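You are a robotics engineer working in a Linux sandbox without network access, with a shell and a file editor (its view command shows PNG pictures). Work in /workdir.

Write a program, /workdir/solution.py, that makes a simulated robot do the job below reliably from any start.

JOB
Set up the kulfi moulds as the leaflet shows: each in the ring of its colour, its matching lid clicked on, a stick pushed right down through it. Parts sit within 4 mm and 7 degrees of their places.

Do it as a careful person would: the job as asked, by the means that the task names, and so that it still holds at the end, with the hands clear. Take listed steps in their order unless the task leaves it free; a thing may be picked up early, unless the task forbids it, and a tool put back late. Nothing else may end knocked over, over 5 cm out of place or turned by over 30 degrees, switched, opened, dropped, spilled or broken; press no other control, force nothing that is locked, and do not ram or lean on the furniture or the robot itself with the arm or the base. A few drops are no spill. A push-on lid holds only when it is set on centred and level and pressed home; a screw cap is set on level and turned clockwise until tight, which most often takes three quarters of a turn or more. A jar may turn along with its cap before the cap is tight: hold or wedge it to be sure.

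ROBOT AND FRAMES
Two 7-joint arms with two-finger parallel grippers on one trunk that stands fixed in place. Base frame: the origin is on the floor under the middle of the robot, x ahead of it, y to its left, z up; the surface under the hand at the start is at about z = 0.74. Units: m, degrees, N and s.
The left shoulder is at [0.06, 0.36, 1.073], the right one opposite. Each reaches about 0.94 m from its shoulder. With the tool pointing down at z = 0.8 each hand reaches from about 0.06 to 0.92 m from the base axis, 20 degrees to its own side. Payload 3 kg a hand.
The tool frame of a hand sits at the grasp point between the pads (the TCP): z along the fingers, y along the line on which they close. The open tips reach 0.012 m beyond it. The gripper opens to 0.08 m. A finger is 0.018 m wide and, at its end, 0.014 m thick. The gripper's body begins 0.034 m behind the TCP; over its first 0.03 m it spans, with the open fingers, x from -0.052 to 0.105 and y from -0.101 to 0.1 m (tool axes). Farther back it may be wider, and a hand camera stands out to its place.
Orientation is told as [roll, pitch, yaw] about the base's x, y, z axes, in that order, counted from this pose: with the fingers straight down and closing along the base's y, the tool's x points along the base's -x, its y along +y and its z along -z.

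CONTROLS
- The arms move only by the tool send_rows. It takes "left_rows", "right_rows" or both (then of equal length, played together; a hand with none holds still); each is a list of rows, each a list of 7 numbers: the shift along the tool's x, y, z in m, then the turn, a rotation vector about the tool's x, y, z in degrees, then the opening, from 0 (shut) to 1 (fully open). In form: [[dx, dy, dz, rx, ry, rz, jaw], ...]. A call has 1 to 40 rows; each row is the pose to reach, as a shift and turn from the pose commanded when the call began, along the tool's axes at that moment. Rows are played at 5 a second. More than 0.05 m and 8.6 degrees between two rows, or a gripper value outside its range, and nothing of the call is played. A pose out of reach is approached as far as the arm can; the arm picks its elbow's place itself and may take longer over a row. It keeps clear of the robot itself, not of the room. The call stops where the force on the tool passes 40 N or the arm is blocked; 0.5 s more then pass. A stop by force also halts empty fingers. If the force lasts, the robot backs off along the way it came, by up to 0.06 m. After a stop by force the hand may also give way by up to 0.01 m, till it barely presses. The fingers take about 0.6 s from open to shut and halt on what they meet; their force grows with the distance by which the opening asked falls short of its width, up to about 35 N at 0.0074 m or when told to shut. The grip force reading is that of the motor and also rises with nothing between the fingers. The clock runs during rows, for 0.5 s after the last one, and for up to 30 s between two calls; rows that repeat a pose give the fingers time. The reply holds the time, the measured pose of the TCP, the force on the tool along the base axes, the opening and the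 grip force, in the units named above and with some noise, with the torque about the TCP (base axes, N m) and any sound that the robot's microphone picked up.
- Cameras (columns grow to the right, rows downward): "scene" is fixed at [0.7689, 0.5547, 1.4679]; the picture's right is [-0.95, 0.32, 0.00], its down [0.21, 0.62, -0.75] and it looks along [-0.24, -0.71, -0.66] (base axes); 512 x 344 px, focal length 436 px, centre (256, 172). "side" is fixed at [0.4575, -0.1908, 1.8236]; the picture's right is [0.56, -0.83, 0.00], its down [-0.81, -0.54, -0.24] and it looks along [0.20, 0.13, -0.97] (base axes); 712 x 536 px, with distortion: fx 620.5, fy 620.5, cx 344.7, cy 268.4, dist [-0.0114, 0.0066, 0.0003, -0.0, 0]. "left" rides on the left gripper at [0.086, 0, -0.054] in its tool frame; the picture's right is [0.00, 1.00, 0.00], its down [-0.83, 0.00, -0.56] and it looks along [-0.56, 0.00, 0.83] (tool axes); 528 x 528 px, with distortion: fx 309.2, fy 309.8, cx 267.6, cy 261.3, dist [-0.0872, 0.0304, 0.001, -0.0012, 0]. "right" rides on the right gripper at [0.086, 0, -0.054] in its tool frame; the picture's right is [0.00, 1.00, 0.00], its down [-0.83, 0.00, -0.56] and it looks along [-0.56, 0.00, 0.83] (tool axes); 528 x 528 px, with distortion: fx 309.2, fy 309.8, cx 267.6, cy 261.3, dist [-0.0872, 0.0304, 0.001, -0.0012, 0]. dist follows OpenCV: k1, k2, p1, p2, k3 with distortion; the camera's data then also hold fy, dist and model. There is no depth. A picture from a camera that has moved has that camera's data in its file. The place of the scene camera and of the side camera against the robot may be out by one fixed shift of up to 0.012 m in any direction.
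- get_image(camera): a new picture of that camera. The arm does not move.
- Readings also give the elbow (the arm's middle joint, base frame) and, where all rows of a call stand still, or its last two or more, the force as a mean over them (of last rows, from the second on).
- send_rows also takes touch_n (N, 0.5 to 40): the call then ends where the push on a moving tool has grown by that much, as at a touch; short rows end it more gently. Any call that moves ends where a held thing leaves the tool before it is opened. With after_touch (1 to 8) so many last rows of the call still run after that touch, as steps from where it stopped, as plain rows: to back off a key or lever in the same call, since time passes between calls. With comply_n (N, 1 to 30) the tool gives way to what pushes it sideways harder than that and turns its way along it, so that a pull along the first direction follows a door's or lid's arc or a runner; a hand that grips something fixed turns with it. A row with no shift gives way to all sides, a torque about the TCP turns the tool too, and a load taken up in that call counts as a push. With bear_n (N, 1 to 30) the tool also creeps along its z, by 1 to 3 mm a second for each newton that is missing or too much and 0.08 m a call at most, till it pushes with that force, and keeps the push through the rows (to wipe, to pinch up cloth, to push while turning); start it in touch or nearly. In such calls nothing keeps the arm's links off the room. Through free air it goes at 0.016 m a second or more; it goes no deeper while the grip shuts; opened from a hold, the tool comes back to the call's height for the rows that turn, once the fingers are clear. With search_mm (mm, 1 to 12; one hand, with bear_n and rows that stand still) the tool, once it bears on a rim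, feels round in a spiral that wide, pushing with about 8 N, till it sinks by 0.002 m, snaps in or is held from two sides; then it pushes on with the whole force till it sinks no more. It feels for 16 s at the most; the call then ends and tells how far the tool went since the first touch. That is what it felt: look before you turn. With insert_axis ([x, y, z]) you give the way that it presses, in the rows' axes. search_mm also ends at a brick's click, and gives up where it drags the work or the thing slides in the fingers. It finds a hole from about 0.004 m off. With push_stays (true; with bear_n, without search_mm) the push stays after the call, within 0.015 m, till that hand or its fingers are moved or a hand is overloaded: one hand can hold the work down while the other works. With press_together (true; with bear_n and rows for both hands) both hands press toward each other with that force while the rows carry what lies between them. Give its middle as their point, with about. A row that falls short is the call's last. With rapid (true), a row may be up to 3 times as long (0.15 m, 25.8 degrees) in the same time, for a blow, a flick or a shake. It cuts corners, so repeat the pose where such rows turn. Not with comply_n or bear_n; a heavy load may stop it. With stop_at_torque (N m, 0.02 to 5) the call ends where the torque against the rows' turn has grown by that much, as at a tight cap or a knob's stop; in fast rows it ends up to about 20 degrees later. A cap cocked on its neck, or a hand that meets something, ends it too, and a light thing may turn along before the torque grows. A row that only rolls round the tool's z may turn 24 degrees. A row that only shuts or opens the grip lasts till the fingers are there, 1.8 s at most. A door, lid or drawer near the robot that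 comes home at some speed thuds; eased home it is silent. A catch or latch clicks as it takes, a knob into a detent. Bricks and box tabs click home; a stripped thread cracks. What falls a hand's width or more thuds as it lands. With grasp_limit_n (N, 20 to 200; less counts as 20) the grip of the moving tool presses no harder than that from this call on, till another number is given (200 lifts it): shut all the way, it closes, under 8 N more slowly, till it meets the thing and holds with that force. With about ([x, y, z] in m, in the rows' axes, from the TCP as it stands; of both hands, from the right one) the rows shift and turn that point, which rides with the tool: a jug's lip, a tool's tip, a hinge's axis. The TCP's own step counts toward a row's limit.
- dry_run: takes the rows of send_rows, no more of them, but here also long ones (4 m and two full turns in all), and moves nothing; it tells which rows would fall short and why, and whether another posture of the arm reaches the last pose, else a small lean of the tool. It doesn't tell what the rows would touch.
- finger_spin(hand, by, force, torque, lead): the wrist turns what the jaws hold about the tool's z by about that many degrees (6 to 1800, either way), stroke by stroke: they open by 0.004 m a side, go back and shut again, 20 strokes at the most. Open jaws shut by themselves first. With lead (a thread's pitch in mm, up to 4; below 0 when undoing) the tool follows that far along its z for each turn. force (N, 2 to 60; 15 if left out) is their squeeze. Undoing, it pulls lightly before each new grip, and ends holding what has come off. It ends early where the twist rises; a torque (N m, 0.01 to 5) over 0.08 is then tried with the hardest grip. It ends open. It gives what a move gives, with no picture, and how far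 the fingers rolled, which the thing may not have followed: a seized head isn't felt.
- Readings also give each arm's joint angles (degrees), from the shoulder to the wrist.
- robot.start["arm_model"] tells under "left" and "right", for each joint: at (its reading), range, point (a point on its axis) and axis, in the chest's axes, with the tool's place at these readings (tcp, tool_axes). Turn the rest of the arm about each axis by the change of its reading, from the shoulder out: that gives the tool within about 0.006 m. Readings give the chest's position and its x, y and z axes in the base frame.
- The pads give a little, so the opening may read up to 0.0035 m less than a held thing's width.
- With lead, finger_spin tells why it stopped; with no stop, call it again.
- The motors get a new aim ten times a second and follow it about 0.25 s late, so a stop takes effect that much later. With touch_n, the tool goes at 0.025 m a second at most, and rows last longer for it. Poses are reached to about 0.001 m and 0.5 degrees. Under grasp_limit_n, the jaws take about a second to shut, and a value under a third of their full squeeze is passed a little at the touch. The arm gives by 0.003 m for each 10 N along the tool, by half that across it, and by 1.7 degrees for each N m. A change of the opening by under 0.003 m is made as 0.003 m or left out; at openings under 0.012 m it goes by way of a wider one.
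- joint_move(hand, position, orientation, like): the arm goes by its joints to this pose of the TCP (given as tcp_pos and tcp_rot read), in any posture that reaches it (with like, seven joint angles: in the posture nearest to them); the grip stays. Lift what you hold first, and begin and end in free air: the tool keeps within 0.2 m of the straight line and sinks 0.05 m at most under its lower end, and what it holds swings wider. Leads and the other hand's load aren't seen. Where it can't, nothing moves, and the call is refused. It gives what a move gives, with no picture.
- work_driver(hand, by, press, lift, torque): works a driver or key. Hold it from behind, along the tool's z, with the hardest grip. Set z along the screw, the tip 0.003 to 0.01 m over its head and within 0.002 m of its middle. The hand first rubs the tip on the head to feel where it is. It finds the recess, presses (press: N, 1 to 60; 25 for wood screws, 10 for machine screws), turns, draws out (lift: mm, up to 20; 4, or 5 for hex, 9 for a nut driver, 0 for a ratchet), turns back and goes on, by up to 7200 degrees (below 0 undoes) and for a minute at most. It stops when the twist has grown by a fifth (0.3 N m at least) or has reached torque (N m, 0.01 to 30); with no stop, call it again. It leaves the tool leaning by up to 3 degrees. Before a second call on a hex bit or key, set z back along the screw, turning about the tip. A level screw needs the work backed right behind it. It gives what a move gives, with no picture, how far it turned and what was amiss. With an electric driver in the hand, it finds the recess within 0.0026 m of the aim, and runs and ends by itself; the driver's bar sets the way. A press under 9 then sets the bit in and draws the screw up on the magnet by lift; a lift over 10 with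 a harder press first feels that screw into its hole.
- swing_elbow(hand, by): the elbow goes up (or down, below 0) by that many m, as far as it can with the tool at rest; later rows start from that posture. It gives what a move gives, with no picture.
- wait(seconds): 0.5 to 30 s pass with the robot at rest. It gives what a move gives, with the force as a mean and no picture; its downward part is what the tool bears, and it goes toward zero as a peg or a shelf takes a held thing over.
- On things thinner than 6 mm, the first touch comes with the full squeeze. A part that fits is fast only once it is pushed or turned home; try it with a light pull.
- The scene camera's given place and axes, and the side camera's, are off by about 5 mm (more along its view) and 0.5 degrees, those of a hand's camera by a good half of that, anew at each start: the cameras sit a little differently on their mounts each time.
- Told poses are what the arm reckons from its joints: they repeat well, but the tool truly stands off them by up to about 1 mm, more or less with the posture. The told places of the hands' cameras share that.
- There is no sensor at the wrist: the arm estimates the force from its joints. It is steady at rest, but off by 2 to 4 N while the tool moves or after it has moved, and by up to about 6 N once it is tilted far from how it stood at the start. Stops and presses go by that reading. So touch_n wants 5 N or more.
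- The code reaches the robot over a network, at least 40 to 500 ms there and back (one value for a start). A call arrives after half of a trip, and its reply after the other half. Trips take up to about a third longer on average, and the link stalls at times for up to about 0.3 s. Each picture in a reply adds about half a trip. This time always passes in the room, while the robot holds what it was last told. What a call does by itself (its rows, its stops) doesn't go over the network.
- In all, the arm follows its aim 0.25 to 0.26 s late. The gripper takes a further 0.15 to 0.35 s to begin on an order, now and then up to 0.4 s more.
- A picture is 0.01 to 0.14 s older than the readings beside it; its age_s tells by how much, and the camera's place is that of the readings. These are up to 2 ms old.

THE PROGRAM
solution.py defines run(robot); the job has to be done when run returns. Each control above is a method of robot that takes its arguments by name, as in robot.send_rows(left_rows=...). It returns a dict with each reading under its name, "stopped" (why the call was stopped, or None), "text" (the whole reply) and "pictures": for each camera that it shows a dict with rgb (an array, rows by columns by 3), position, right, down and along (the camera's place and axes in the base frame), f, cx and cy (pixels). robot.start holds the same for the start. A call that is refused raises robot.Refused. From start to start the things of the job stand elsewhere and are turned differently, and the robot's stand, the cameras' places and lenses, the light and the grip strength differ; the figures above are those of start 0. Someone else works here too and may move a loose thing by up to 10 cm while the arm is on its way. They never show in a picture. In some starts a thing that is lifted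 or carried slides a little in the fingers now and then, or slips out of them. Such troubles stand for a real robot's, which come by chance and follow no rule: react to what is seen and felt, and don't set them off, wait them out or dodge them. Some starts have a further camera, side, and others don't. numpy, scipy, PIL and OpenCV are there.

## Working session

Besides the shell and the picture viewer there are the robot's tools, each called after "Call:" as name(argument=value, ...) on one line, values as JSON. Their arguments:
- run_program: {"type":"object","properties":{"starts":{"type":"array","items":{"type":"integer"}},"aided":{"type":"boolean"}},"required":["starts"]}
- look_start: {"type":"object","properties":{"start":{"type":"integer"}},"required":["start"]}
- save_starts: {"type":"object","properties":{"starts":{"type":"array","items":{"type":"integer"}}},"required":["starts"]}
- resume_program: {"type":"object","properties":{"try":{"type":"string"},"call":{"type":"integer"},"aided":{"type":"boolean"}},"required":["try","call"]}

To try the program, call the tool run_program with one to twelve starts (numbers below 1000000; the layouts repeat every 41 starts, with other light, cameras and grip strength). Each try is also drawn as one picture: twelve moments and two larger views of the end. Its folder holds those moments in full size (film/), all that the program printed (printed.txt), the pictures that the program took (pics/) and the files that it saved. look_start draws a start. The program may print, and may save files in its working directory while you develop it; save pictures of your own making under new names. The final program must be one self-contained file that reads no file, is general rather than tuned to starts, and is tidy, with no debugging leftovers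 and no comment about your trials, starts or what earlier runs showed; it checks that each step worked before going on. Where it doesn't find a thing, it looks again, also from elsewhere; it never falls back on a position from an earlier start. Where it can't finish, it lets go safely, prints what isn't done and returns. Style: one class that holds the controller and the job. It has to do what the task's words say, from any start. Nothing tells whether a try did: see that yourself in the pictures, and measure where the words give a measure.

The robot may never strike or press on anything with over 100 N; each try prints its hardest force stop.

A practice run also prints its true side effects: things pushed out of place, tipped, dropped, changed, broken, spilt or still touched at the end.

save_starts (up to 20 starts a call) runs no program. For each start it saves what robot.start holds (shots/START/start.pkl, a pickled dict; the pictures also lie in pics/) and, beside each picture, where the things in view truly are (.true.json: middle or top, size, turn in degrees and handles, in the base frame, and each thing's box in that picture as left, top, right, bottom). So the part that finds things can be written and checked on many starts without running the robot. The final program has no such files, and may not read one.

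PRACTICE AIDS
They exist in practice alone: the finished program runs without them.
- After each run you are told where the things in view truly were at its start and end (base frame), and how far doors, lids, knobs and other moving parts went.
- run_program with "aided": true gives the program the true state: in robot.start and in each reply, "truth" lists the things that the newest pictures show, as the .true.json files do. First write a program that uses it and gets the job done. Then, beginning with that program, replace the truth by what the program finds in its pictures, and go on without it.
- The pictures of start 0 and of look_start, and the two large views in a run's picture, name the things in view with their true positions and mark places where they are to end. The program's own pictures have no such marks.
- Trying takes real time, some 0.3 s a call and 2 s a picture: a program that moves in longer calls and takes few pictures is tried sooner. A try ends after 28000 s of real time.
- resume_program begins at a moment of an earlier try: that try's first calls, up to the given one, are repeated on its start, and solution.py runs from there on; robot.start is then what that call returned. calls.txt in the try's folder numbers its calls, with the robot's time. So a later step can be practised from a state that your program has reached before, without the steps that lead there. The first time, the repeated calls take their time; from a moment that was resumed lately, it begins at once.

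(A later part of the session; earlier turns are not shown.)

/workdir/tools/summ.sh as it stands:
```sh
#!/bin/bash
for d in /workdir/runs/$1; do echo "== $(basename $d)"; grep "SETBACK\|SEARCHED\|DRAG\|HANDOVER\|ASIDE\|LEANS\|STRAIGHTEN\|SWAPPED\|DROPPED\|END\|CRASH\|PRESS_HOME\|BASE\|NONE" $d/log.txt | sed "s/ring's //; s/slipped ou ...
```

Call:
run_program(starts=[1,5,9,13,17,21,25,29], aided=true)

```text
start 1: the program ran to its end; ended at 1163 s after 620 calls; force stops 1, the hardest at 40 N; side effects: none; picture: runs/023_start1/film.png
truly, at the start (base frame, m): red mould middle [0.746, 0.23, 0.786], turned -90.0 degrees; bamboo stick middle [0.765, 0.14, 0.812], turned -90.0 degrees; yellow mould middle [0.543, 0.234, 0.786], turned 28.0 degrees; bamboo stick middle [0.765, 0.1, 0.812], turned -90.0 degrees; green mould middle [0.7, 0.388, 0.786], turned 27.0 degrees; bamboo stick middle [0.765, 0.06, 0.812], turned -90.0 degrees; blue mould middle [0.82, 0.317, 0.786], turned -28.0 degrees; bamboo stick middle [0.765, 0.02, 0.812], turned -90.0 degrees; pink mould middle [0.542, 0.381, 0.786], turned 51.0 degrees; bamboo stick middle [0.765, -0.02, 0.812], turned -90.0 degrees; purple mould middle [0.671, 0.261, 0.786], turned -23.0 degrees; bamboo stick middle [0.765, -0.06, 0.812], turned -90.0 degrees; red mould lid middle [0.566, -0.24, 0.761], turned -90.0 degrees; yellow mould lid middle [0.772, -0.155, 0.761], turned -63.0 degrees; green mould lid middle [0.665, -0.17, 0.761], turned -126.0 degrees; blue mould lid middle [0.566, -0.15, 0.761], turned -90.0 degrees
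truly, at the end (base frame, m): red mould middle [0.651, 0.108, 0.792], turned -111.0 degrees; bamboo stick middle [0.583, 0.041, 0.82], turned -85.0 degrees; yellow mould middle [0.651, 0.041, 0.792], turned -4.0 degrees; bamboo stick middle [0.583, -0.027, 0.82], turned -76.0 degrees; green mould middle [0.651, -0.028, 0.792], turned -6.0 degrees; bamboo stick middle [0.651, 0.108, 0.82], turned -127.0 degrees; blue mould middle [0.582, 0.108, 0.792], turned -54.0 degrees; bamboo stick middle [0.582, 0.109, 0.82], turned -177.0 degrees; pink mould middle [0.583, 0.041, 0.792], turned 14.0 degrees; bamboo stick middle [0.651, 0.041, 0.82], turned -136.0 degrees; purple mould middle [0.583, -0.027, 0.792], turned -43.0 degrees; bamboo stick middle [0.651, -0.028, 0.82], turned -114.0 degrees; red mould lid middle [0.651, 0.108, 0.834], turned -70.0 degrees; yellow mould lid middle [0.651, 0.041, 0.834], turned -75.0 degrees; green mould lid middle [0.651, -0.028, 0.834], turned -147.0 degrees; blue mould lid middle [0.582, 0.108, 0.834], turned -88.0 degrees
Setback: the pink ring's mould slipped out of the fingers
Setback: the yellow ring's stick slipped out of the fingers
Setback: the red ring's stick slipped out of the fingers
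Setback: the pink ring's stick slipped out of the fingers
Setback: the hand met something on its way to the blue ring's stick
Setback: the blue ring's stick slipped out of the fingers
All six moulds are set up.

start 5: the program ran to its end; ended at 1501 s after 681 calls; force stops 1, the hardest at 40 N; side effects: kulfi stick is still touched; picture: runs/023_start5/film.png
truly, at the start (base frame, m): red mould middle [0.782, 0.148, 0.786], turned 88.0 degrees; bamboo stick middle [0.815, 0.09, 0.812], turned -90.0 degrees; yellow mould middle [0.634, 0.15, 0.786], turned -76.0 degrees; bamboo stick middle [0.815, 0.05, 0.812], turned -90.0 degrees; green mould middle [0.726, 0.315, 0.786], turned 119.0 degrees; bamboo stick middle [0.815, 0.01, 0.812], turned -90.0 degrees; blue mould middle [0.821, 0.257, 0.786], turned -49.0 degrees; bamboo stick middle [0.815, -0.03, 0.812], turned -90.0 degrees; pink mould middle [0.572, 0.321, 0.786], turned -144.0 degrees; bamboo stick middle [0.815, -0.07, 0.812], turned -90.0 degrees; purple mould middle [0.706, 0.18, 0.786], turned -90.0 degrees; bamboo stick middle [0.815, -0.11, 0.812], turned -90.0 degrees; red mould lid middle [0.616, -0.29, 0.761], turned -90.0 degrees; yellow mould lid middle [0.828, -0.165, 0.761], turned 34.0 degrees; green mould lid middle [0.706, -0.2, 0.761], turned -90.0 degrees; blue mould lid middle [0.615, -0.183, 0.761], turned -111.0 degrees
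truly, at the end (base frame, m): red mould middle [0.7, 0.058, 0.792], turned 87.0 degrees; bamboo stick middle [0.816, 0.09, 0.811], turned -90.0 degrees; yellow mould middle [0.683, 0.112, 0.768], turned 92.0 degrees; bamboo stick middle [0.633, -0.01, 0.82], turned -76.0 degrees; green mould middle [0.7, -0.077, 0.795], turned 111.0 degrees; bamboo stick middle [0.633, -0.079, 0.82], turned 83.0 degrees; blue mould middle [0.631, 0.058, 0.792], turned -79.0 degrees; bamboo stick middle [0.7, 0.058, 0.82], turned -104.0 degrees; pink mould middle [0.633, -0.01, 0.792], turned -172.0 degrees; bamboo stick middle [0.816, -0.07, 0.811], turned -90.0 degrees; purple mould middle [0.633, -0.079, 0.792], turned -102.0 degrees; bamboo stick middle [0.694, -0.085, 0.821], turned -89.0 degrees; red mould lid middle [0.7, 0.058, 0.834], turned -71.0 degrees; yellow mould lid middle [0.828, -0.165, 0.761], turned 34.0 degrees; green mould lid middle [0.691, -0.089, 0.834], turned -113.0 degrees; blue mould lid middle [0.631, 0.058, 0.834], turned -109.0 degrees
Setback: the yellow ring's mould slipped out of the fingers
Setback: the green ring's lid slipped out of the fingers
Setback: the purple ring's lid slipped out of the fingers
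Setback: the green ring's stick slipped out of the fingers
Setback: the purple ring's stick slipped out of the fingers
Setback: the purple ring's stick has shifted in the fingers
Setback: the fingers did not close on the purple ring's stick
Setback: the purple ring's stick has shifted in the fingers
Setback: the purple ring's stick slipped out of the fingers

start 9: the program ran to its end; ended at 853 s after 542 calls; force stops 0; side effects: none; picture: runs/023_start9/film.png
truly, at the start (base frame, m): red mould middle [0.783, 0.089, 0.786], turned -118.0 degrees; bamboo stick middle [0.765, 0.04, 0.812], turned -90.0 degrees; yellow mould middle [0.528, 0.123, 0.786], turned -61.0 degrees; bamboo stick middle [0.765, 0.0, 0.812], turned -90.0 degrees; green mould middle [0.677, 0.27, 0.786], turned 171.0 degrees; bamboo stick middle [0.765, -0.04, 0.812], turned -90.0 degrees; blue mould middle [0.805, 0.281, 0.786], turned 119.0 degrees; bamboo stick middle [0.765, -0.08, 0.812], turned -90.0 degrees; pink mould middle [0.523, 0.205, 0.786], turned 176.0 degrees; bamboo stick middle [0.765, -0.12, 0.812], turned -90.0 degrees; purple mould middle [0.661, 0.187, 0.786], turned 126.0 degrees; bamboo stick middle [0.765, -0.16, 0.812], turned -90.0 degrees; red mould lid middle [0.566, -0.34, 0.761], turned -90.0 degrees; yellow mould lid middle [0.756, -0.221, 0.761], turned 63.0 degrees; green mould lid middle [0.656, -0.25, 0.761], turned -90.0 degrees; blue mould lid middle [0.526, -0.273, 0.761], turned -83.0 degrees
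truly, at the end (base frame, m): red mould middle [0.651, 0.008, 0.792], turned 172.0 degrees; bamboo stick middle [0.582, 0.008, 0.82], turned -102.0 degrees; yellow mould middle [0.651, -0.06, 0.792], turned -65.0 degrees; bamboo stick middle [0.583, -0.059, 0.82], turned -114.0 degrees; green mould middle [0.651, -0.128, 0.792], turned 121.0 degrees; bamboo stick middle [0.582, -0.127, 0.82], turned -113.0 degrees; blue mould middle [0.583, 0.008, 0.792], turned 91.0 degrees; bamboo stick middle [0.651, 0.008, 0.82], turned -114.0 degrees; pink mould middle [0.583, -0.059, 0.792], turned 159.0 degrees; bamboo stick middle [0.651, -0.06, 0.82], turned -114.0 degrees; purple mould middle [0.582, -0.127, 0.792], turned 107.0 degrees; bamboo stick middle [0.651, -0.127, 0.821], turned -88.0 degrees; red mould lid middle [0.651, 0.008, 0.834], turned -50.0 degrees; yellow mould lid middle [0.651, -0.06, 0.834], turned 63.0 degrees; green mould lid middle [0.651, -0.128, 0.834], turned -127.0 degrees; blue mould lid middle [0.583, 0.008, 0.834], turned -76.0 degrees
Setback: the green ring's mould could not be made out in the fingers
Setback: the green ring's mould could not be made out in the fingers
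Setback: the green ring's mould could not be made out in the fingers
Setback: the blue ring's lid slipped out of the fingers
Setback: the green ring's stick slipped out of the fingers
Setback: the blue ring's stick slipped out of the fingers
All six moulds are set up.

start 13: the program ran to its end; ended at 1502 s after 787 calls; force stops 0; side effects: none; picture: runs/023_start13/film.png
truly, at the start (base frame, m): red mould middle [0.789, 0.143, 0.786], turned -37.0 degrees; bamboo stick middle [0.815, 0.09, 0.812], turned -90.0 degrees; yellow mould middle [0.641, 0.155, 0.786], turned -72.0 degrees; bamboo stick middle [0.815, 0.05, 0.812], turned -90.0 degrees; green mould middle [0.772, 0.332, 0.786], turned 98.0 degrees; bamboo stick middle [0.815, 0.01, 0.812], turned -90.0 degrees; blue mould middle [0.842, 0.273, 0.786], turned 73.0 degrees; bamboo stick middle [0.815, -0.03, 0.812], turned -90.0 degrees; pink mould middle [0.638, 0.338, 0.786], turned 22.0 degrees; bamboo stick middle [0.815, -0.07, 0.812], turned -90.0 degrees; purple mould middle [0.687, 0.229, 0.786], turned 31.0 degrees; bamboo stick middle [0.815, -0.11, 0.812], turned -90.0 degrees; red mould lid middle [0.616, -0.29, 0.761], turned -90.0 degrees; yellow mould lid middle [0.822, -0.203, 0.761], turned -23.0 degrees; green mould lid middle [0.69, -0.2, 0.761], turned -13.0 degrees; blue mould lid middle [0.616, -0.2, 0.761], turned -90.0 degrees
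truly, at the end (base frame, m): red mould middle [0.701, 0.059, 0.792], turned -55.0 degrees; bamboo stick middle [0.632, -0.01, 0.82], turned -102.0 degrees; yellow mould middle [0.7, -0.01, 0.792], turned -81.0 degrees; bamboo stick middle [0.633, -0.077, 0.82], turned 119.0 degrees; green mould middle [0.701, -0.078, 0.795], turned -120.0 degrees; bamboo stick middle [0.701, 0.059, 0.82], turned -66.0 degrees; blue mould middle [0.633, 0.058, 0.792], turned -49.0 degrees; bamboo stick middle [0.7, -0.01, 0.82], turned -176.0 degrees; pink mould middle [0.632, -0.01, 0.792], turned -14.0 degrees; bamboo stick middle [0.694, -0.072, 0.821], turned -108.0 degrees; purple mould middle [0.633, -0.077, 0.792], turned 15.0 degrees; bamboo stick middle [0.802, -0.028, 0.751], turned 0.0 degrees; red mould lid middle [0.701, 0.059, 0.834], turned -60.0 degrees; yellow mould lid middle [0.7, -0.01, 0.834], turned 100.0 degrees; green mould lid middle [0.691, -0.069, 0.834], turned -46.0 degrees; blue mould lid middle [0.633, 0.058, 0.834], turned -79.0 degrees
Setback: the green ring's mould slipped out of the fingers
Setback: the yellow ring's lid slipped out of the fingers
Setback: the green ring's stick slipped out of the fingers
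Setback: the yellow ring's stick slipped out of the fingers
Setback: the fingers did not close on the yellow ring's stick
Setback: the purple ring's stick slipped out of the fingers
Setback: the blue ring's stick was not found
Setback: the blue ring's stick was not found

start 17: the program ran to its end; ended at 882 s after 514 calls; force stops 0; side effects: none; picture: runs/023_start17/film.png
truly, at the start (base frame, m): red mould middle [0.777, 0.113, 0.786], turned 116.0 degrees; bamboo stick middle [0.766, 0.04, 0.811], turned -90.0 degrees; yellow mould middle [0.537, 0.124, 0.786], turned 133.0 degrees; bamboo stick middle [0.766, 0.0, 0.811], turned -90.0 degrees; green mould middle [0.646, 0.228, 0.786], turned 54.0 degrees; bamboo stick middle [0.766, -0.04, 0.811], turned -90.0 degrees; blue mould middle [0.793, 0.19, 0.786], turned -38.0 degrees; bamboo stick middle [0.766, -0.08, 0.811], turned -90.0 degrees; pink mould middle [0.543, 0.219, 0.786], turned -148.0 degrees; bamboo stick middle [0.766, -0.12, 0.811], turned -90.0 degrees; purple mould middle [0.633, 0.084, 0.786], turned 179.0 degrees; bamboo stick middle [0.766, -0.16, 0.811], turned -90.0 degrees; red mould lid middle [0.566, -0.34, 0.761], turned -90.0 degrees; yellow mould lid middle [0.726, -0.233, 0.761], turned -152.0 degrees; green mould lid middle [0.643, -0.235, 0.761], turned 145.0 degrees; blue mould lid middle [0.566, -0.25, 0.761], turned -90.0 degrees
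truly, at the end (base frame, m): red mould middle [0.651, 0.009, 0.792], turned 127.0 degrees; bamboo stick middle [0.582, 0.008, 0.82], turned -102.0 degrees; yellow mould middle [0.65, -0.06, 0.792], turned 125.0 degrees; bamboo stick middle [0.582, -0.06, 0.82], turned -123.0 degrees; green mould middle [0.651, -0.129, 0.792], turned 47.0 degrees; bamboo stick middle [0.582, -0.127, 0.82], turned -114.0 degrees; blue mould middle [0.582, 0.008, 0.792], turned -63.0 degrees; bamboo stick middle [0.651, 0.008, 0.82], turned -119.0 degrees; pink mould middle [0.582, -0.06, 0.792], turned -169.0 degrees; bamboo stick middle [0.65, -0.06, 0.82], turned 104.0 degrees; purple mould middle [0.582, -0.127, 0.792], turned -149.0 degrees; bamboo stick middle [0.651, -0.129, 0.821], turned -124.0 degrees; red mould lid middle [0.651, 0.009, 0.834], turned -49.0 degrees; yellow mould lid middle [0.65, -0.06, 0.834], turned -120.0 degrees; green mould lid middle [0.651, -0.129, 0.834], turned 98.0 degrees; blue mould lid middle [0.582, 0.008, 0.834], turned -89.0 degrees
Setback: the green ring's mould slipped out of the fingers
Setback: the blue ring's mould slipped out of the fingers
Setback: the yellow ring's stick slipped out of the fingers
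Setback: the pink ring's stick slipped out of the fingers
All six moulds are set up.

start 21: the program ran to its end; ended at 969 s after 499 calls; force stops 0; side effects: none; picture: runs/023_start21/film.png
truly, at the start (base frame, m): red mould middle [0.746, 0.03, 0.786], turned -90.0 degrees; bamboo stick middle [0.765, -0.06, 0.812], turned -90.0 degrees; yellow mould middle [0.566, 0.03, 0.786], turned -90.0 degrees; bamboo stick middle [0.765, -0.1, 0.812], turned -90.0 degrees; green mould middle [0.654, 0.167, 0.786], turned 171.0 degrees; bamboo stick middle [0.765, -0.14, 0.812], turned -90.0 degrees; blue mould middle [0.739, 0.171, 0.786], turned 175.0 degrees; bamboo stick middle [0.765, -0.18, 0.812], turned -90.0 degrees; pink mould middle [0.585, 0.104, 0.786], turned 11.0 degrees; bamboo stick middle [0.765, -0.22, 0.812], turned -90.0 degrees; purple mould middle [0.661, 0.013, 0.786], turned -127.0 degrees; bamboo stick middle [0.765, -0.26, 0.812], turned -90.0 degrees; red mould lid middle [0.566, -0.44, 0.761], turned -90.0 degrees; yellow mould lid middle [0.762, -0.316, 0.761], turned -42.0 degrees; green mould lid middle [0.666, -0.376, 0.761], turned -5.0 degrees; blue mould lid middle [0.566, -0.35, 0.761], turned -90.0 degrees
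truly, at the end (base frame, m): red mould middle [0.65, -0.092, 0.792], turned -112.0 degrees; bamboo stick middle [0.582, -0.093, 0.82], turned -88.0 degrees; yellow mould middle [0.651, -0.16, 0.792], turned -87.0 degrees; bamboo stick middle [0.582, -0.16, 0.82], turned 18.0 degrees; green mould middle [0.651, -0.228, 0.792], turned 148.0 degrees; bamboo stick middle [0.583, -0.228, 0.82], turned -124.0 degrees; blue mould middle [0.582, -0.093, 0.792], turned 21.0 degrees; bamboo stick middle [0.65, -0.092, 0.82], turned -114.0 degrees; pink mould middle [0.582, -0.16, 0.792], turned 13.0 degrees; bamboo stick middle [0.651, -0.16, 0.82], turned -52.0 degrees; purple mould middle [0.583, -0.228, 0.792], turned -136.0 degrees; bamboo stick middle [0.651, -0.228, 0.82], turned -124.0 degrees; red mould lid middle [0.65, -0.092, 0.834], turned 8.0 degrees; yellow mould lid middle [0.651, -0.16, 0.834], turned -48.0 degrees; green mould lid middle [0.651, -0.228, 0.834], turned -26.0 degrees; blue mould lid middle [0.582, -0.093, 0.834], turned -92.0 degrees
Setback: the blue ring's mould slipped out of the fingers
Setback: the red ring's lid slipped out of the fingers
Setback: the yellow ring's stick slipped out of the fingers
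Setback: the pink ring's stick slipped out of the fingers
All six moulds are set up.

start 25: the program ran to its end; ended at 1383 s after 662 calls; force stops 0; side effects: none; picture: runs/023_start25/film.png
truly, at the start (base frame, m): red mould middle [0.782, 0.179, 0.786], turned 43.0 degrees; bamboo stick middle [0.815, 0.09, 0.812], turned -90.0 degrees; yellow mould middle [0.633, 0.208, 0.786], turned -104.0 degrees; bamboo stick middle [0.815, 0.05, 0.812], turned -90.0 degrees; green mould middle [0.701, 0.297, 0.786], turned 156.0 degrees; bamboo stick middle [0.815, 0.01, 0.812], turned -90.0 degrees; blue mould middle [0.806, 0.318, 0.786], turned -178.0 degrees; bamboo stick middle [0.815, -0.03, 0.812], turned -90.0 degrees; pink mould middle [0.575, 0.286, 0.786], turned -171.0 degrees; bamboo stick middle [0.815, -0.07, 0.812], turned -90.0 degrees; purple mould middle [0.706, 0.18, 0.786], turned -90.0 degrees; bamboo stick middle [0.815, -0.11, 0.812], turned -90.0 degrees; red mould lid middle [0.616, -0.29, 0.761], turned -90.0 degrees; yellow mould lid middle [0.796, -0.2, 0.761], turned -90.0 degrees; green mould lid middle [0.717, -0.17, 0.761], turned -156.0 degrees; blue mould lid middle [0.616, -0.2, 0.761], turned -90.0 degrees
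truly, at the end (base frame, m): red mould middle [0.701, 0.059, 0.792], turned 23.0 degrees; bamboo stick middle [0.632, -0.01, 0.82], turned -102.0 degrees; yellow mould middle [0.7, -0.01, 0.792], turned -126.0 degrees; bamboo stick middle [0.631, -0.078, 0.82], turned -76.0 degrees; green mould middle [0.7, -0.078, 0.792], turned 128.0 degrees; bamboo stick middle [0.701, 0.059, 0.82], turned 6.0 degrees; blue mould middle [0.633, 0.059, 0.792], turned 153.0 degrees; bamboo stick middle [0.7, -0.01, 0.82], turned -94.0 degrees; pink mould middle [0.632, -0.01, 0.792], turned 160.0 degrees; bamboo stick middle [0.633, 0.059, 0.82], turned -140.0 degrees; purple mould middle [0.631, -0.078, 0.792], turned -105.0 degrees; bamboo stick middle [0.7, -0.078, 0.82], turned -103.0 degrees; red mould lid middle [0.701, 0.059, 0.834], turned -61.0 degrees; yellow mould lid middle [0.7, -0.01, 0.834], turned -115.0 degrees; green mould lid middle [0.7, -0.078, 0.834], turned 151.0 degrees; blue mould lid middle [0.633, 0.059, 0.834], turned -90.0 degrees
Setback: the purple ring's lid slipped out of the fingers
Setback: the yellow ring's stick slipped out of the fingers
Setback: the red ring's stick slipped out of the fingers
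Setback: the blue ring's stick slipped out of the fingers
Setback: the blue ring's stick slipped out of the fingers
All six moulds are set up.

start 29: the program ran to its end; ended at 1503 s after 823 calls; force stops 0; side effects: none; picture: runs/023_start29/film.png
truly, at the start (base frame, m): red mould middle [0.784, 0.075, 0.786], turned 36.0 degrees; bamboo stick middle [0.766, -0.01, 0.811], turned -90.0 degrees; yellow mould middle [0.59, 0.099, 0.786], turned 10.0 degrees; bamboo stick middle [0.766, -0.05, 0.811], turned -90.0 degrees; green mould middle [0.653, 0.144, 0.786], turned -177.0 degrees; bamboo stick middle [0.766, -0.09, 0.811], turned -90.0 degrees; blue mould middle [0.775, 0.15, 0.786], turned -62.0 degrees; bamboo stick middle [0.766, -0.13, 0.811], turned -90.0 degrees; pink mould middle [0.542, 0.195, 0.786], turned -104.0 degrees; bamboo stick middle [0.766, -0.17, 0.811], turned -90.0 degrees; purple mould middle [0.694, 0.056, 0.786], turned -89.0 degrees; bamboo stick middle [0.766, -0.21, 0.811], turned -90.0 degrees; red mould lid middle [0.612, -0.46, 0.761], turned 4.0 degrees; yellow mould lid middle [0.744, -0.28, 0.761], turned 111.0 degrees; green mould lid middle [0.636, -0.302, 0.761], turned -86.0 degrees; blue mould lid middle [0.523, -0.322, 0.761], turned -103.0 degrees
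truly, at the end (base frame, m): red mould middle [0.65, -0.041, 0.792], turned 38.0 degrees; bamboo stick middle [0.581, -0.178, 0.82], turned -55.0 degrees; yellow mould middle [0.649, -0.109, 0.792], turned 1.0 degrees; bamboo stick middle [0.78, 0.011, 0.751], turned 10.0 degrees; green mould middle [0.649, -0.177, 0.792], turned 154.0 degrees; bamboo stick middle [0.65, -0.041, 0.82], turned -6.0 degrees; blue mould middle [0.581, -0.041, 0.792], turned -82.0 degrees; bamboo stick middle [0.581, -0.041, 0.82], turned -42.0 degrees; pink mould middle [0.581, -0.109, 0.792], turned -125.0 degrees; bamboo stick middle [0.649, -0.109, 0.82], turned -16.0 degrees; purple mould middle [0.581, -0.178, 0.792], turned -88.0 degrees; bamboo stick middle [0.649, -0.177, 0.82], turned -29.0 degrees; red mould lid middle [0.65, -0.041, 0.834], turned 57.0 degrees; yellow mould lid middle [0.649, -0.109, 0.834], turned 131.0 degrees; green mould lid middle [0.649, -0.177, 0.834], turned -128.0 degrees; blue mould lid middle [0.581, -0.041, 0.834], turned -72.0 degrees
Setback: the green ring's stick slipped out of the fingers
Setback: the yellow ring's stick slipped out of the fingers
Setback: the red ring's stick slipped out of the fingers
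Setback: the purple ring's stick slipped out of the fingers
Setback: the fingers did not close on the pink ring's stick
Setback: the fingers did not close on the pink ring's stick
Setback: the fingers did not close on the pink ring's stick
Setback: no hand can get at the pink ring's stick
Setback: the fingers did not close on the blue ring's stick
Setback: no hand can get at the pink ring's stick
Setback: the pink ring's stick was not found
```

```bash
cd /workdir; tools/summ.sh '023_start5' 170; tools/summ.sh '023_start13' 170; tools/summ.sh '023_start29' 170
```

```text
== 023_start5
  99.5 DROPPED yellow mould [0.6342, 0.1503, 0.9176, 59.7995, 0.1]
 103.7 SETBACK the yellow mould slipped
SEARCHED yellow mould loose [0.6802, 0.1235, 0.7678] lean 85 az -16 err [0.2, 0.5, 0.8] true tilt 84 11s
PLAN yellow mould NONE 1.1s
PLAN yellow mould NONE 1.1s
PLAN yellow mould NONE 1.1s
PLAN yellow mould NONE 1.1s
PLAN yellow mould NONE 1.1s
PLAN yellow mould NONE 1.1s
PLAN yellow mould NONE 1.1s
DRAG 0.0 yellow mould loose [0.6802, 0.1235, 0.7678] lean 85 az -16 err [0.2, 0.5, 0.8] true tilt 84 ('left', 0.0, [0.6468, 0.1333, 0.7918, 0.0, 0.0], [-0.1366, 0.0619, -
SEARCHED yellow mould loose [0.6798, 0.1221, 0.7689] lean 85 az -16 err [-0.2, 0.1, 0.9] true tilt 84 10s
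PLAN yellow mould NONE 1.1s
PLAN yellow mould NONE 1.1s
PLAN yellow mould NONE 1.1s
PLAN yellow mould NONE 1.2s
PLAN yellow mould NONE 1.2s
PLAN yellow mould NONE 1.1s
PLAN yellow mould NONE 1.4s
DRAG 0.0 yellow mould loose [0.6798, 0.1221, 0.7689] lean 85 az -16 err [-0.2, 0.1, 0.9] true tilt 84 ('right', 0.0, [0.6462, 0.1319, 0.7926, 40.0, 0.0], [-0.1368, 0.0616
SEARCHED yellow mould loose [0.6818, 0.1255, 0.7695] lean 87 az -5 err [-0.2, 0.5, 1.5] true tilt 84 13s
PLAN yellow mould NONE 1.4s
PLAN yellow mould NONE 1.4s
PLAN yellow mould NONE 1.5s
PLAN yellow mould NONE 1.4s
PLAN yellow mould NONE 1.5s
PLAN yellow mould NONE 2.2s
PLAN yellow mould NONE 1.4s
DRAG 0.0 yellow mould loose [0.6818, 0.1255, 0.7695] lean 87 az -5 err [-0.2, 0.5, 1.5] true tilt 84 ('right', 0.0, [0.6474, 0.1286, 0.7944, 60.0, 0.0], [-0.1461, 0.0341,
SEARCHED yellow mould loose [0.6848, 0.1116, 0.7677] lean 79 az 3 err [0.8, -0.4, -0.3] true tilt 84 18s
PLAN yellow mould NONE 1.1s
PLAN yellow mould NONE 1.2s
PLAN yellow mould NONE 1.3s
PLAN yellow mould NONE 1.2s
PLAN yellow mould NONE 1.4s
PLAN yellow mould NONE 2.1s
PLAN yellow mould NONE 1.3s
DRAG 0.0 yellow mould loose [0.6848, 0.1116, 0.7677] lean 79 az 3 err [0.8, -0.4, -0.3] true tilt 84 ('right', 0.0, [0.6919, 0.1158, 0.8029, 90.0, 14.0], [-0.1493, 0.0142
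SEARCHED yellow mould loose [0.6837, 0.1119, 0.7688] lean 85 az 1 err [-0.3, -0.1, 0.8] true tilt 84 14s
PLAN yellow mould NONE 1.3s
PLAN yellow mould NONE 1.2s
PLAN yellow mould NONE 1.2s
PLAN yellow mould NONE 1.2s
PLAN yellow mould NONE 1.2s
PLAN yellow mould NONE 1.3s
PLAN yellow mould NONE 1.2s
DRAG 0.0 yellow mould loose [0.6837, 0.1119, 0.7688] lean 85 az 1 err [-0.3, -0.1, 0.8] true tilt 84 ('left', 0.0, [0.6931, 0.1161, 0.8031, -90.0, -14.0], [-0.149, 0.0171
SEARCHED yellow mould loose [0.6839, 0.1117, 0.7682] lean 85 az 2 err [-0.1, -0.3, 0.2] true tilt 84 37s
PLAN yellow mould NONE 1.5s
PLAN yellow mould NONE 1.4s
PLAN yellow mould NONE 1.4s
PLAN yellow mould NONE 1.6s
PLAN yellow mould NONE 1.6s
PLAN yellow mould NONE 1.4s
PLAN yellow mould NONE 1.4s
DRAG 0.0 yellow mould loose [0.6839, 0.1117, 0.7682] lean 85 az 2 err [-0.1, -0.3, 0.2] true tilt 84 ('right', 0.0, [0.6935, 0.1158, 0.8024, 90.0, 14.0], [-0.1491, 0.0164
SEARCHED yellow mould loose [0.6843, 0.112, 0.7681] lean 84 az 2 err [0.3, 0.0, 0.1] true tilt 84 16s
PLAN yellow mould NONE 1.2s
PLAN yellow mould NONE 1.2s
PLAN yellow mould NONE 1.2s
PLAN yellow mould NONE 1.3s
PLAN yellow mould NONE 1.2s
PLAN yellow mould NONE 1.2s
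PLAN yellow mould NONE 1.2s
DRAG 0.0 yellow mould loose [0.6843, 0.112, 0.7681] lean 84 az 2 err [0.3, 0.0, 0.1] true tilt 84 ('left', 0.0, [0.7143, 0.117, 0.8067, -70.0, -14.0], [-0.1493, 0.0144, -
SEARCHED yellow mould loose [0.683, 0.1118, 0.7679] lean 86 az 3 err [-0.0, -0.2, -0.1] true tilt 84 33s
PLAN yellow mould NONE 1.2s
PLAN yellow mould NONE 1.2s
PLAN yellow mould NONE 1.3s
PLAN yellow mould NONE 1.1s
PLAN yellow mould NONE 1.1s
PLAN yellow mould NONE 1.2s
PLAN yellow mould NONE 1.1s
DRAG 0.0 yellow mould loose [0.683, 0.1118, 0.7679] lean 86 az 3 err [-0.0, -0.2, -0.1] true tilt 84 ('right', 0.08, [0.6721, 0.1331, 0.8058, 70.0, 14.0], [-0.1494, 0.013
SEARCHED yellow mould loose [0.6824, 0.1123, 0.7684] lean 85 az 3 err [-0.6, 0.3, 1.4] true tilt 84 17s
PLAN yellow mould NONE 1.3s
PLAN yellow mould NONE 1.2s
PLAN yellow mould NONE 1.2s
PLAN yellow mould NONE 1.3s
PLAN yellow mould NONE 1.2s
PLAN yellow mould NONE 1.3s
PLAN yellow mould NONE 1.2s
DRAG 0.0 yellow mould loose [0.6824, 0.1123, 0.7684] lean 85 az 3 err [-0.6, 0.3, 1.4] true tilt 84 ('left', 0.0, [0.6918, 0.1166, 0.8028, -90.0, -14.0], [-0.1494, 0.0132
SEARCHED yellow mould loose [0.6832, 0.1126, 0.7671] lean 79 az 3 err [0.2, 0.6, 0.1] true tilt 84 12s
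PLAN yellow mould NONE 1.2s
PLAN yellow mould NONE 1.5s
PLAN yellow mould NONE 1.3s
PLAN yellow mould NONE 1.1s
PLAN yellow mould NONE 1.1s
PLAN yellow mould NONE 1.1s
PLAN yellow mould NONE 1.2s
DRAG 0.0 yellow mould loose [0.6832, 0.1126, 0.7671] lean 79 az 3 err [0.2, 0.6, 0.1] true tilt 84 ('left', 0.08, [0.6691, 0.134, 0.8086, -110.0, -14.0], [-0.1495, 0.0119
SEARCHED yellow mould loose [0.6823, 0.1125, 0.7681] lean 86 az 3 err [-0.7, 0.5, 1.1] true tilt 84 10s
PLAN yellow mould NONE 1.3s
PLAN yellow mould NONE 1.1s
PLAN yellow mould NONE 1.1s
PLAN yellow mould NONE 1.1s
PLAN yellow mould NONE 1.1s
PLAN yellow mould NONE 1.3s
PLAN yellow mould NONE 1.2s
DRAG 0.0 yellow mould loose [0.6823, 0.1125, 0.7681] lean 86 az 3 err [-0.7, 0.5, 1.1] true tilt 84 ('right', 0.08, [0.6807, 0.1473, 0.806, 50.0, 14.0], [-0.1494, 0.0133,
 902.0 DROPPED green lid [0.7056, -0.1982, 0.8796, 70.0, -0.0]
 904.0 SETBACK the green lid slipped
SEARCHED green lid loose [0.7062, -0.199, 0.7621] lean 0 az -8 err [0.2, 1.0, 1.1] true tilt 0 10s
 999.0 DROPPED purple lid [0.7271, -0.2788, 0.8362, 9.7, 0.0]
1001.0 SETBACK the purple lid slipped
SEARCHED purple lid loose [0.7264, -0.2787, 0.7623] lean 0 az 87 (no truth) 14s
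1129.4 DROPPED green stick [0.8153, -0.1085, 0.9888, 50.0, 7.0]
1131.3 SETBACK the green stick slipped
SEARCHED green stick loose [0.8158, -0.1089, 0.8115] lean 0 az 4 err [-0.2, 0.1, -0.5] true tilt 0 8s
1225.5 DROPPED purple stick [0.7378, -0.0269, 0.9962, 35.8736, 21.6002]
1227.4 SETBACK the purple stick slipped
SEARCHED purple stick loose [0.7571, -0.0321, 0.7842] lean 56 az -151 err [0.1, 1.9, -0.8] true tilt 57 9s
PLAN purple stick right BASE depth 0.07 aside 0.0 yaw -1 tilt 0 pitch 128 rev  5.1s
HANDOVER
1269.2 SETBACK the purple stick has shifted in the fingers
HANDOVER
1306.9 SETBACK the fingers did not close on the purple stick
HANDOVER
1327.6 SETBACK the purple stick has shifted in the fingers
ASIDE purple stick
SEARCHED purple stick loose [0.4774, -0.137, 0.7426] lean 89 az 120 err [0.4, 1.0, 0.6] true tilt 90 17s
PLAN purple stick right BASE depth 0.07 aside 0.0 yaw -60 tilt 0 pitch 91 rev  1.3s
HANDOVER
1390.4 SETBACK the purple stick slipped
SEARCHED purple stick loose [0.4753, -0.0392, 0.7433] lean 91 az 36 err [-0.7, 0.8, 1.3] true tilt 90 10s
PLAN purple stick right BASE depth 0.07 aside 0.0 yaw 36 tilt 0 pitch 91   1.5s
HANDOVER
1500.5 END CUTOFF ["yellow mould", "yellow ring's lid", "yellow ring's stick", "pink ring's stick", "blue ring's stick"]
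== 023_start13
  79.3 DROPPED green mould [0.7525, 0.215, 0.918, -8.1, 0.2]
  83.3 SETBACK the green mould slipped
SEARCHED green mould loose [0.7689, 0.3009, 0.7683] lean 85 az 85 err [0.9, -0.1, 0.3] true tilt 84 12s
PLAN green mould left BASE depth 0.037 aside 0.0 yaw 75 tilt 0 pitch 85  ["blue ring's mould"] 0.5s
ASIDE blue mould
PLAN green mould left BASE depth 0.037 aside 0.0 yaw 75 tilt 0 pitch 85   0.3s
HANDOVER
 414.4 DROPPED yellow lid [0.7934, -0.1536, 0.9253, 40.3, 7.1]
 416.5 SETBACK the yellow lid slipped
SEARCHED yellow lid loose [0.7925, -0.1538, 0.7631] lean 1 az -46 err [-0.5, -0.8, 2.1] true tilt 0 14s
 626.7 DROPPED green stick [0.7296, -0.085, 0.998, 32.3777, 6.4001]
 628.8 SETBACK the green stick slipped
SEARCHED green stick loose [0.7801, -0.0242, 0.7511] lean 92 az 91 err [0.1, 0.8, 0.1] true tilt 90 10s
PLAN green stick NONE 6.7s
SWAPPED green stick
 700.3 DROPPED yellow stick [0.7593, -0.0189, 0.9967, 50.1, 20.9]
 702.8 SETBACK the yellow stick slipped
SEARCHED yellow stick loose [0.7421, -0.0337, 0.7951] lean 45 az -153 err [0.1, -0.7, 1.1] true tilt 45 10s
PLAN yellow stick right BASE depth 0.055 aside -0.022 yaw -3 tilt -7 pitch -48   9.9s
 738.9 SETBACK the fingers did not close on the yellow stick
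SEARCHED yellow stick loose [0.7515, -0.0429, 0.7912] lean 55 az -179 err [0.5, 0.1, 1.2] true tilt 56 10s
PLAN yellow stick right BASE depth 0.083 aside 0.0 yaw 1 tilt 0 pitch 125 rev  3.3s
HANDOVER
 881.8 DROPPED purple stick [0.764, 0.0134, 1.0259, -46.9494, 14.3002]
 883.7 SETBACK the purple stick slipped
SEARCHED purple stick loose [0.7499, 0.029, 0.7908] lean 53 az -178 err [0.9, -1.0, 0.8] true tilt 53 11s
PLAN purple stick left BASE depth 0.083 aside 0.0 yaw 2 tilt 0 pitch 127 rev  4.8s
HANDOVER
PLAN blue stick NONE 10.9s
PLAN blue stick NONE 14.4s
PLAN blue stick NONE 13.7s
PLAN blue stick NONE 12.9s
PLAN blue stick NONE 10.3s
PLAN blue stick NONE 10.2s
PLAN blue stick NONE 6.7s
DRAG 0.0 blue stick loose [0.7801, -0.0242, 0.7511] lean 92 az 91 err [-21.9, 3.8, 0.1] true tilt 90 ('right', 0.08, [0.7708, -0.1262, 0.7683, 170.0, 7.0], [-0.0123, -0.0
SEARCHED blue stick lost [0.7088, -0.3659, 0.7426] lean 90 az 0 err [14.8, -293.9, -78.4] true tilt 20 191s
1289.0 SETBACK the blue stick was not found
SEARCHED blue stick lost [0.8003, -0.0272, 0.7533] lean 92 az 88 err [-1.7, 0.8, 2.3] true tilt 90 192s
1477.2 SETBACK the blue stick was not found
1501.2 END CUTOFF ["blue stick"]
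SEARCHED blue stick lost [0.8003, -0.0272, 0.7533] lean 92 az 88 err [-1.7, 0.8, 2.3] true tilt 90 26s
== 023_start29
 440.7 SETBACK the green stick slipped
SEARCHED green stick loose [0.7663, -0.2106, 0.8115] lean 0 az -74 err [0.3, -0.6, -0.5] true tilt 1 8s
 497.3 DROPPED yellow stick [0.766, -0.17, 0.9885, 49.9, 0.1]
 499.1 SETBACK the yellow stick slipped
SEARCHED yellow stick loose [0.7679, -0.1687, 0.8115] lean 1 az 6 err [-0.1, 0.3, -0.5] true tilt 2 8s
 556.6 DROPPED red stick [0.6968, -0.0762, 0.9955, 37.8, 0.0]
 558.6 SETBACK the red stick slipped
SEARCHED red stick loose [0.7207, -0.0475, 0.7498] lean 91 az 109 err [-0.3, 1.5, -1.2] true tilt 90 98s
PLAN red stick NONE 10.9s
SWAPPED red stick
 718.6 DROPPED purple stick [0.7664, -0.0495, 1.0253, 50.1, 0.0]
 720.4 SETBACK the purple stick slipped
SEARCHED purple stick loose [0.8024, 0.0074, 0.7528] lean 91 az 90 err [0.4, -0.6, 1.8] true tilt 90 8s
PLAN purple stick NONE 4.9s
SWAPPED purple stick
PLAN pink stick NONE 4.3s
PLAN pink stick NONE 4.9s
PLAN pink stick NONE 4.9s
PLAN pink stick left BASE depth 0.04514707487588388 aside -0.022 yaw -125 tilt -24 pitch 66 rev  4.8s
 813.7 SETBACK the fingers did not close on the pink stick
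SEARCHED pink stick loose [0.787, 0.0112, 0.7493] lean 85 az -85 err [-4.0, 2.2, -1.7] true tilt 90 34s
PLAN pink stick left BASE depth 0.025 aside -0.022 yaw -105 tilt 0 pitch 85   2.7s
SEARCHED pink stick loose [0.7893, 0.0088, 0.7443] lean 90 az -83 err [-1.7, -0.2, -6.7] true tilt 90 11s
PLAN pink stick left BASE depth 0.025 aside -0.022 yaw -103 tilt 0 pitch 90   3.0s
 894.7 SETBACK the fingers did not close on the pink stick
SEARCHED pink stick loose [0.7813, -0.0545, 0.7746] lean 90 az 90 err [60.3, -5.5, 23.6] true tilt 90 27s
PLAN pink stick right BASE depth 0.083 aside 0.022 yaw 60 tilt 7 pitch 97   5.3s
 942.3 SETBACK the fingers did not close on the pink stick
SEARCHED pink stick loose [0.7758, 0.0173, 0.7642] lean 72 az -84 err [-4.2, 6.3, 13.2] true tilt 90 11s
PLAN pink stick left BASE depth 0.055 aside -0.022 yaw -104 tilt 14 pitch 85   2.7s
SEARCHED pink stick loose [0.6861, -0.0719, 0.7497] lean 90 az -90 err [-33.9, -23.9, -1.3] true tilt 90 42s
PLAN pink stick NONE 13.1s
PLAN pink stick NONE 18.4s
PLAN pink stick NONE 12.7s
PLAN pink stick NONE 13.1s
PLAN pink stick NONE 13.0s
PLAN pink stick NONE 13.1s
PLAN pink stick NONE 14.8s
DRAG 0.0 pink stick loose [0.6861, -0.0719, 0.7497] lean 90 az -90 err [-33.9, -23.9, -1.3] true tilt 90 None 15.3s
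DRAG 0.0075 pink stick loose [0.6861, -0.0719, 0.7497] lean 90 az -90 err [-33.9, -23.9, -1.3] true tilt 90 None 19.6s
DRAG -0.0075 pink stick loose [0.6861, -0.0719, 0.7497] lean 90 az -90 err [-33.9, -23.9, -1.3] true tilt 90 None 18.8s
1007.8 SETBACK no hand can get at the pink stick
PLAN blue stick NONE 19.4s
PLAN blue stick NONE 13.3s
PLAN blue stick NONE 12.4s
PLAN blue stick NONE 13.4s
PLAN blue stick NONE 13.0s
PLAN blue stick NONE 15.0s
PLAN blue stick NONE 15.5s
DRAG 0.0 blue stick loose [0.7207, -0.0475, 0.7498] lean 91 az 109 err [0.7, 0.5, -1.2] true tilt 90 ('left', 0.08, [0.7107, 0.0172, 0.7653, 0.0, -14.0], [-0.0293, 0.1471
SEARCHED blue stick loose [0.7142, -0.0305, 0.7517] lean 88 az 110 err [1.2, -0.5, 0.7] true tilt 90 10s
PLAN blue stick left BASE depth 0.025 aside 0.0 yaw -90 tilt 14 pitch 106 rev  6.4s
1103.2 SETBACK the fingers did not close on the blue stick
SEARCHED blue stick loose [0.7078, -0.032, 0.7461] lean 83 az 100 err [-0.2, -0.0, -4.9] true tilt 90 8s
PLAN blue stick left BASE depth 0.025 aside 0.0 yaw -90 tilt 21 pitch 118 rev  5.5s
HANDOVER
PLAN pink stick NONE 11.5s
PLAN pink stick NONE 12.4s
PLAN pink stick NONE 12.2s
PLAN pink stick NONE 13.4s
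PLAN pink stick NONE 13.0s
PLAN pink stick NONE 13.1s
PLAN pink stick NONE 12.0s
DRAG 0.0 pink stick loose [0.6861, -0.0719, 0.7497] lean 90 az -90 err [36.1, -30.9, -70.3] true tilt 0 None 9.3s
DRAG 0.0075 pink stick loose [0.6861, -0.0719, 0.7497] lean 90 az -90 err [36.1, -30.9, -70.3] true tilt 0 None 9.2s
DRAG -0.0075 pink stick loose [0.6861, -0.0719, 0.7497] lean 90 az -90 err [36.1, -30.9, -70.3] true tilt 0 None 9.2s
1188.3 SETBACK no hand can get at the pink stick
SEARCHED pink stick lost [0.618, -0.4697, 0.8825] lean 66 az -124 err [37.0, -291.7, 62.5] true tilt 0 190s
1413.7 SETBACK the pink stick was not found
1502.6 END CUTOFF ["pink stick"]
SEARCHED pink stick lost [0.7618, -0.4701, 0.7478] lean 90 az -0 err [112.8, -293.1, -72.2] true tilt 0 88s
```

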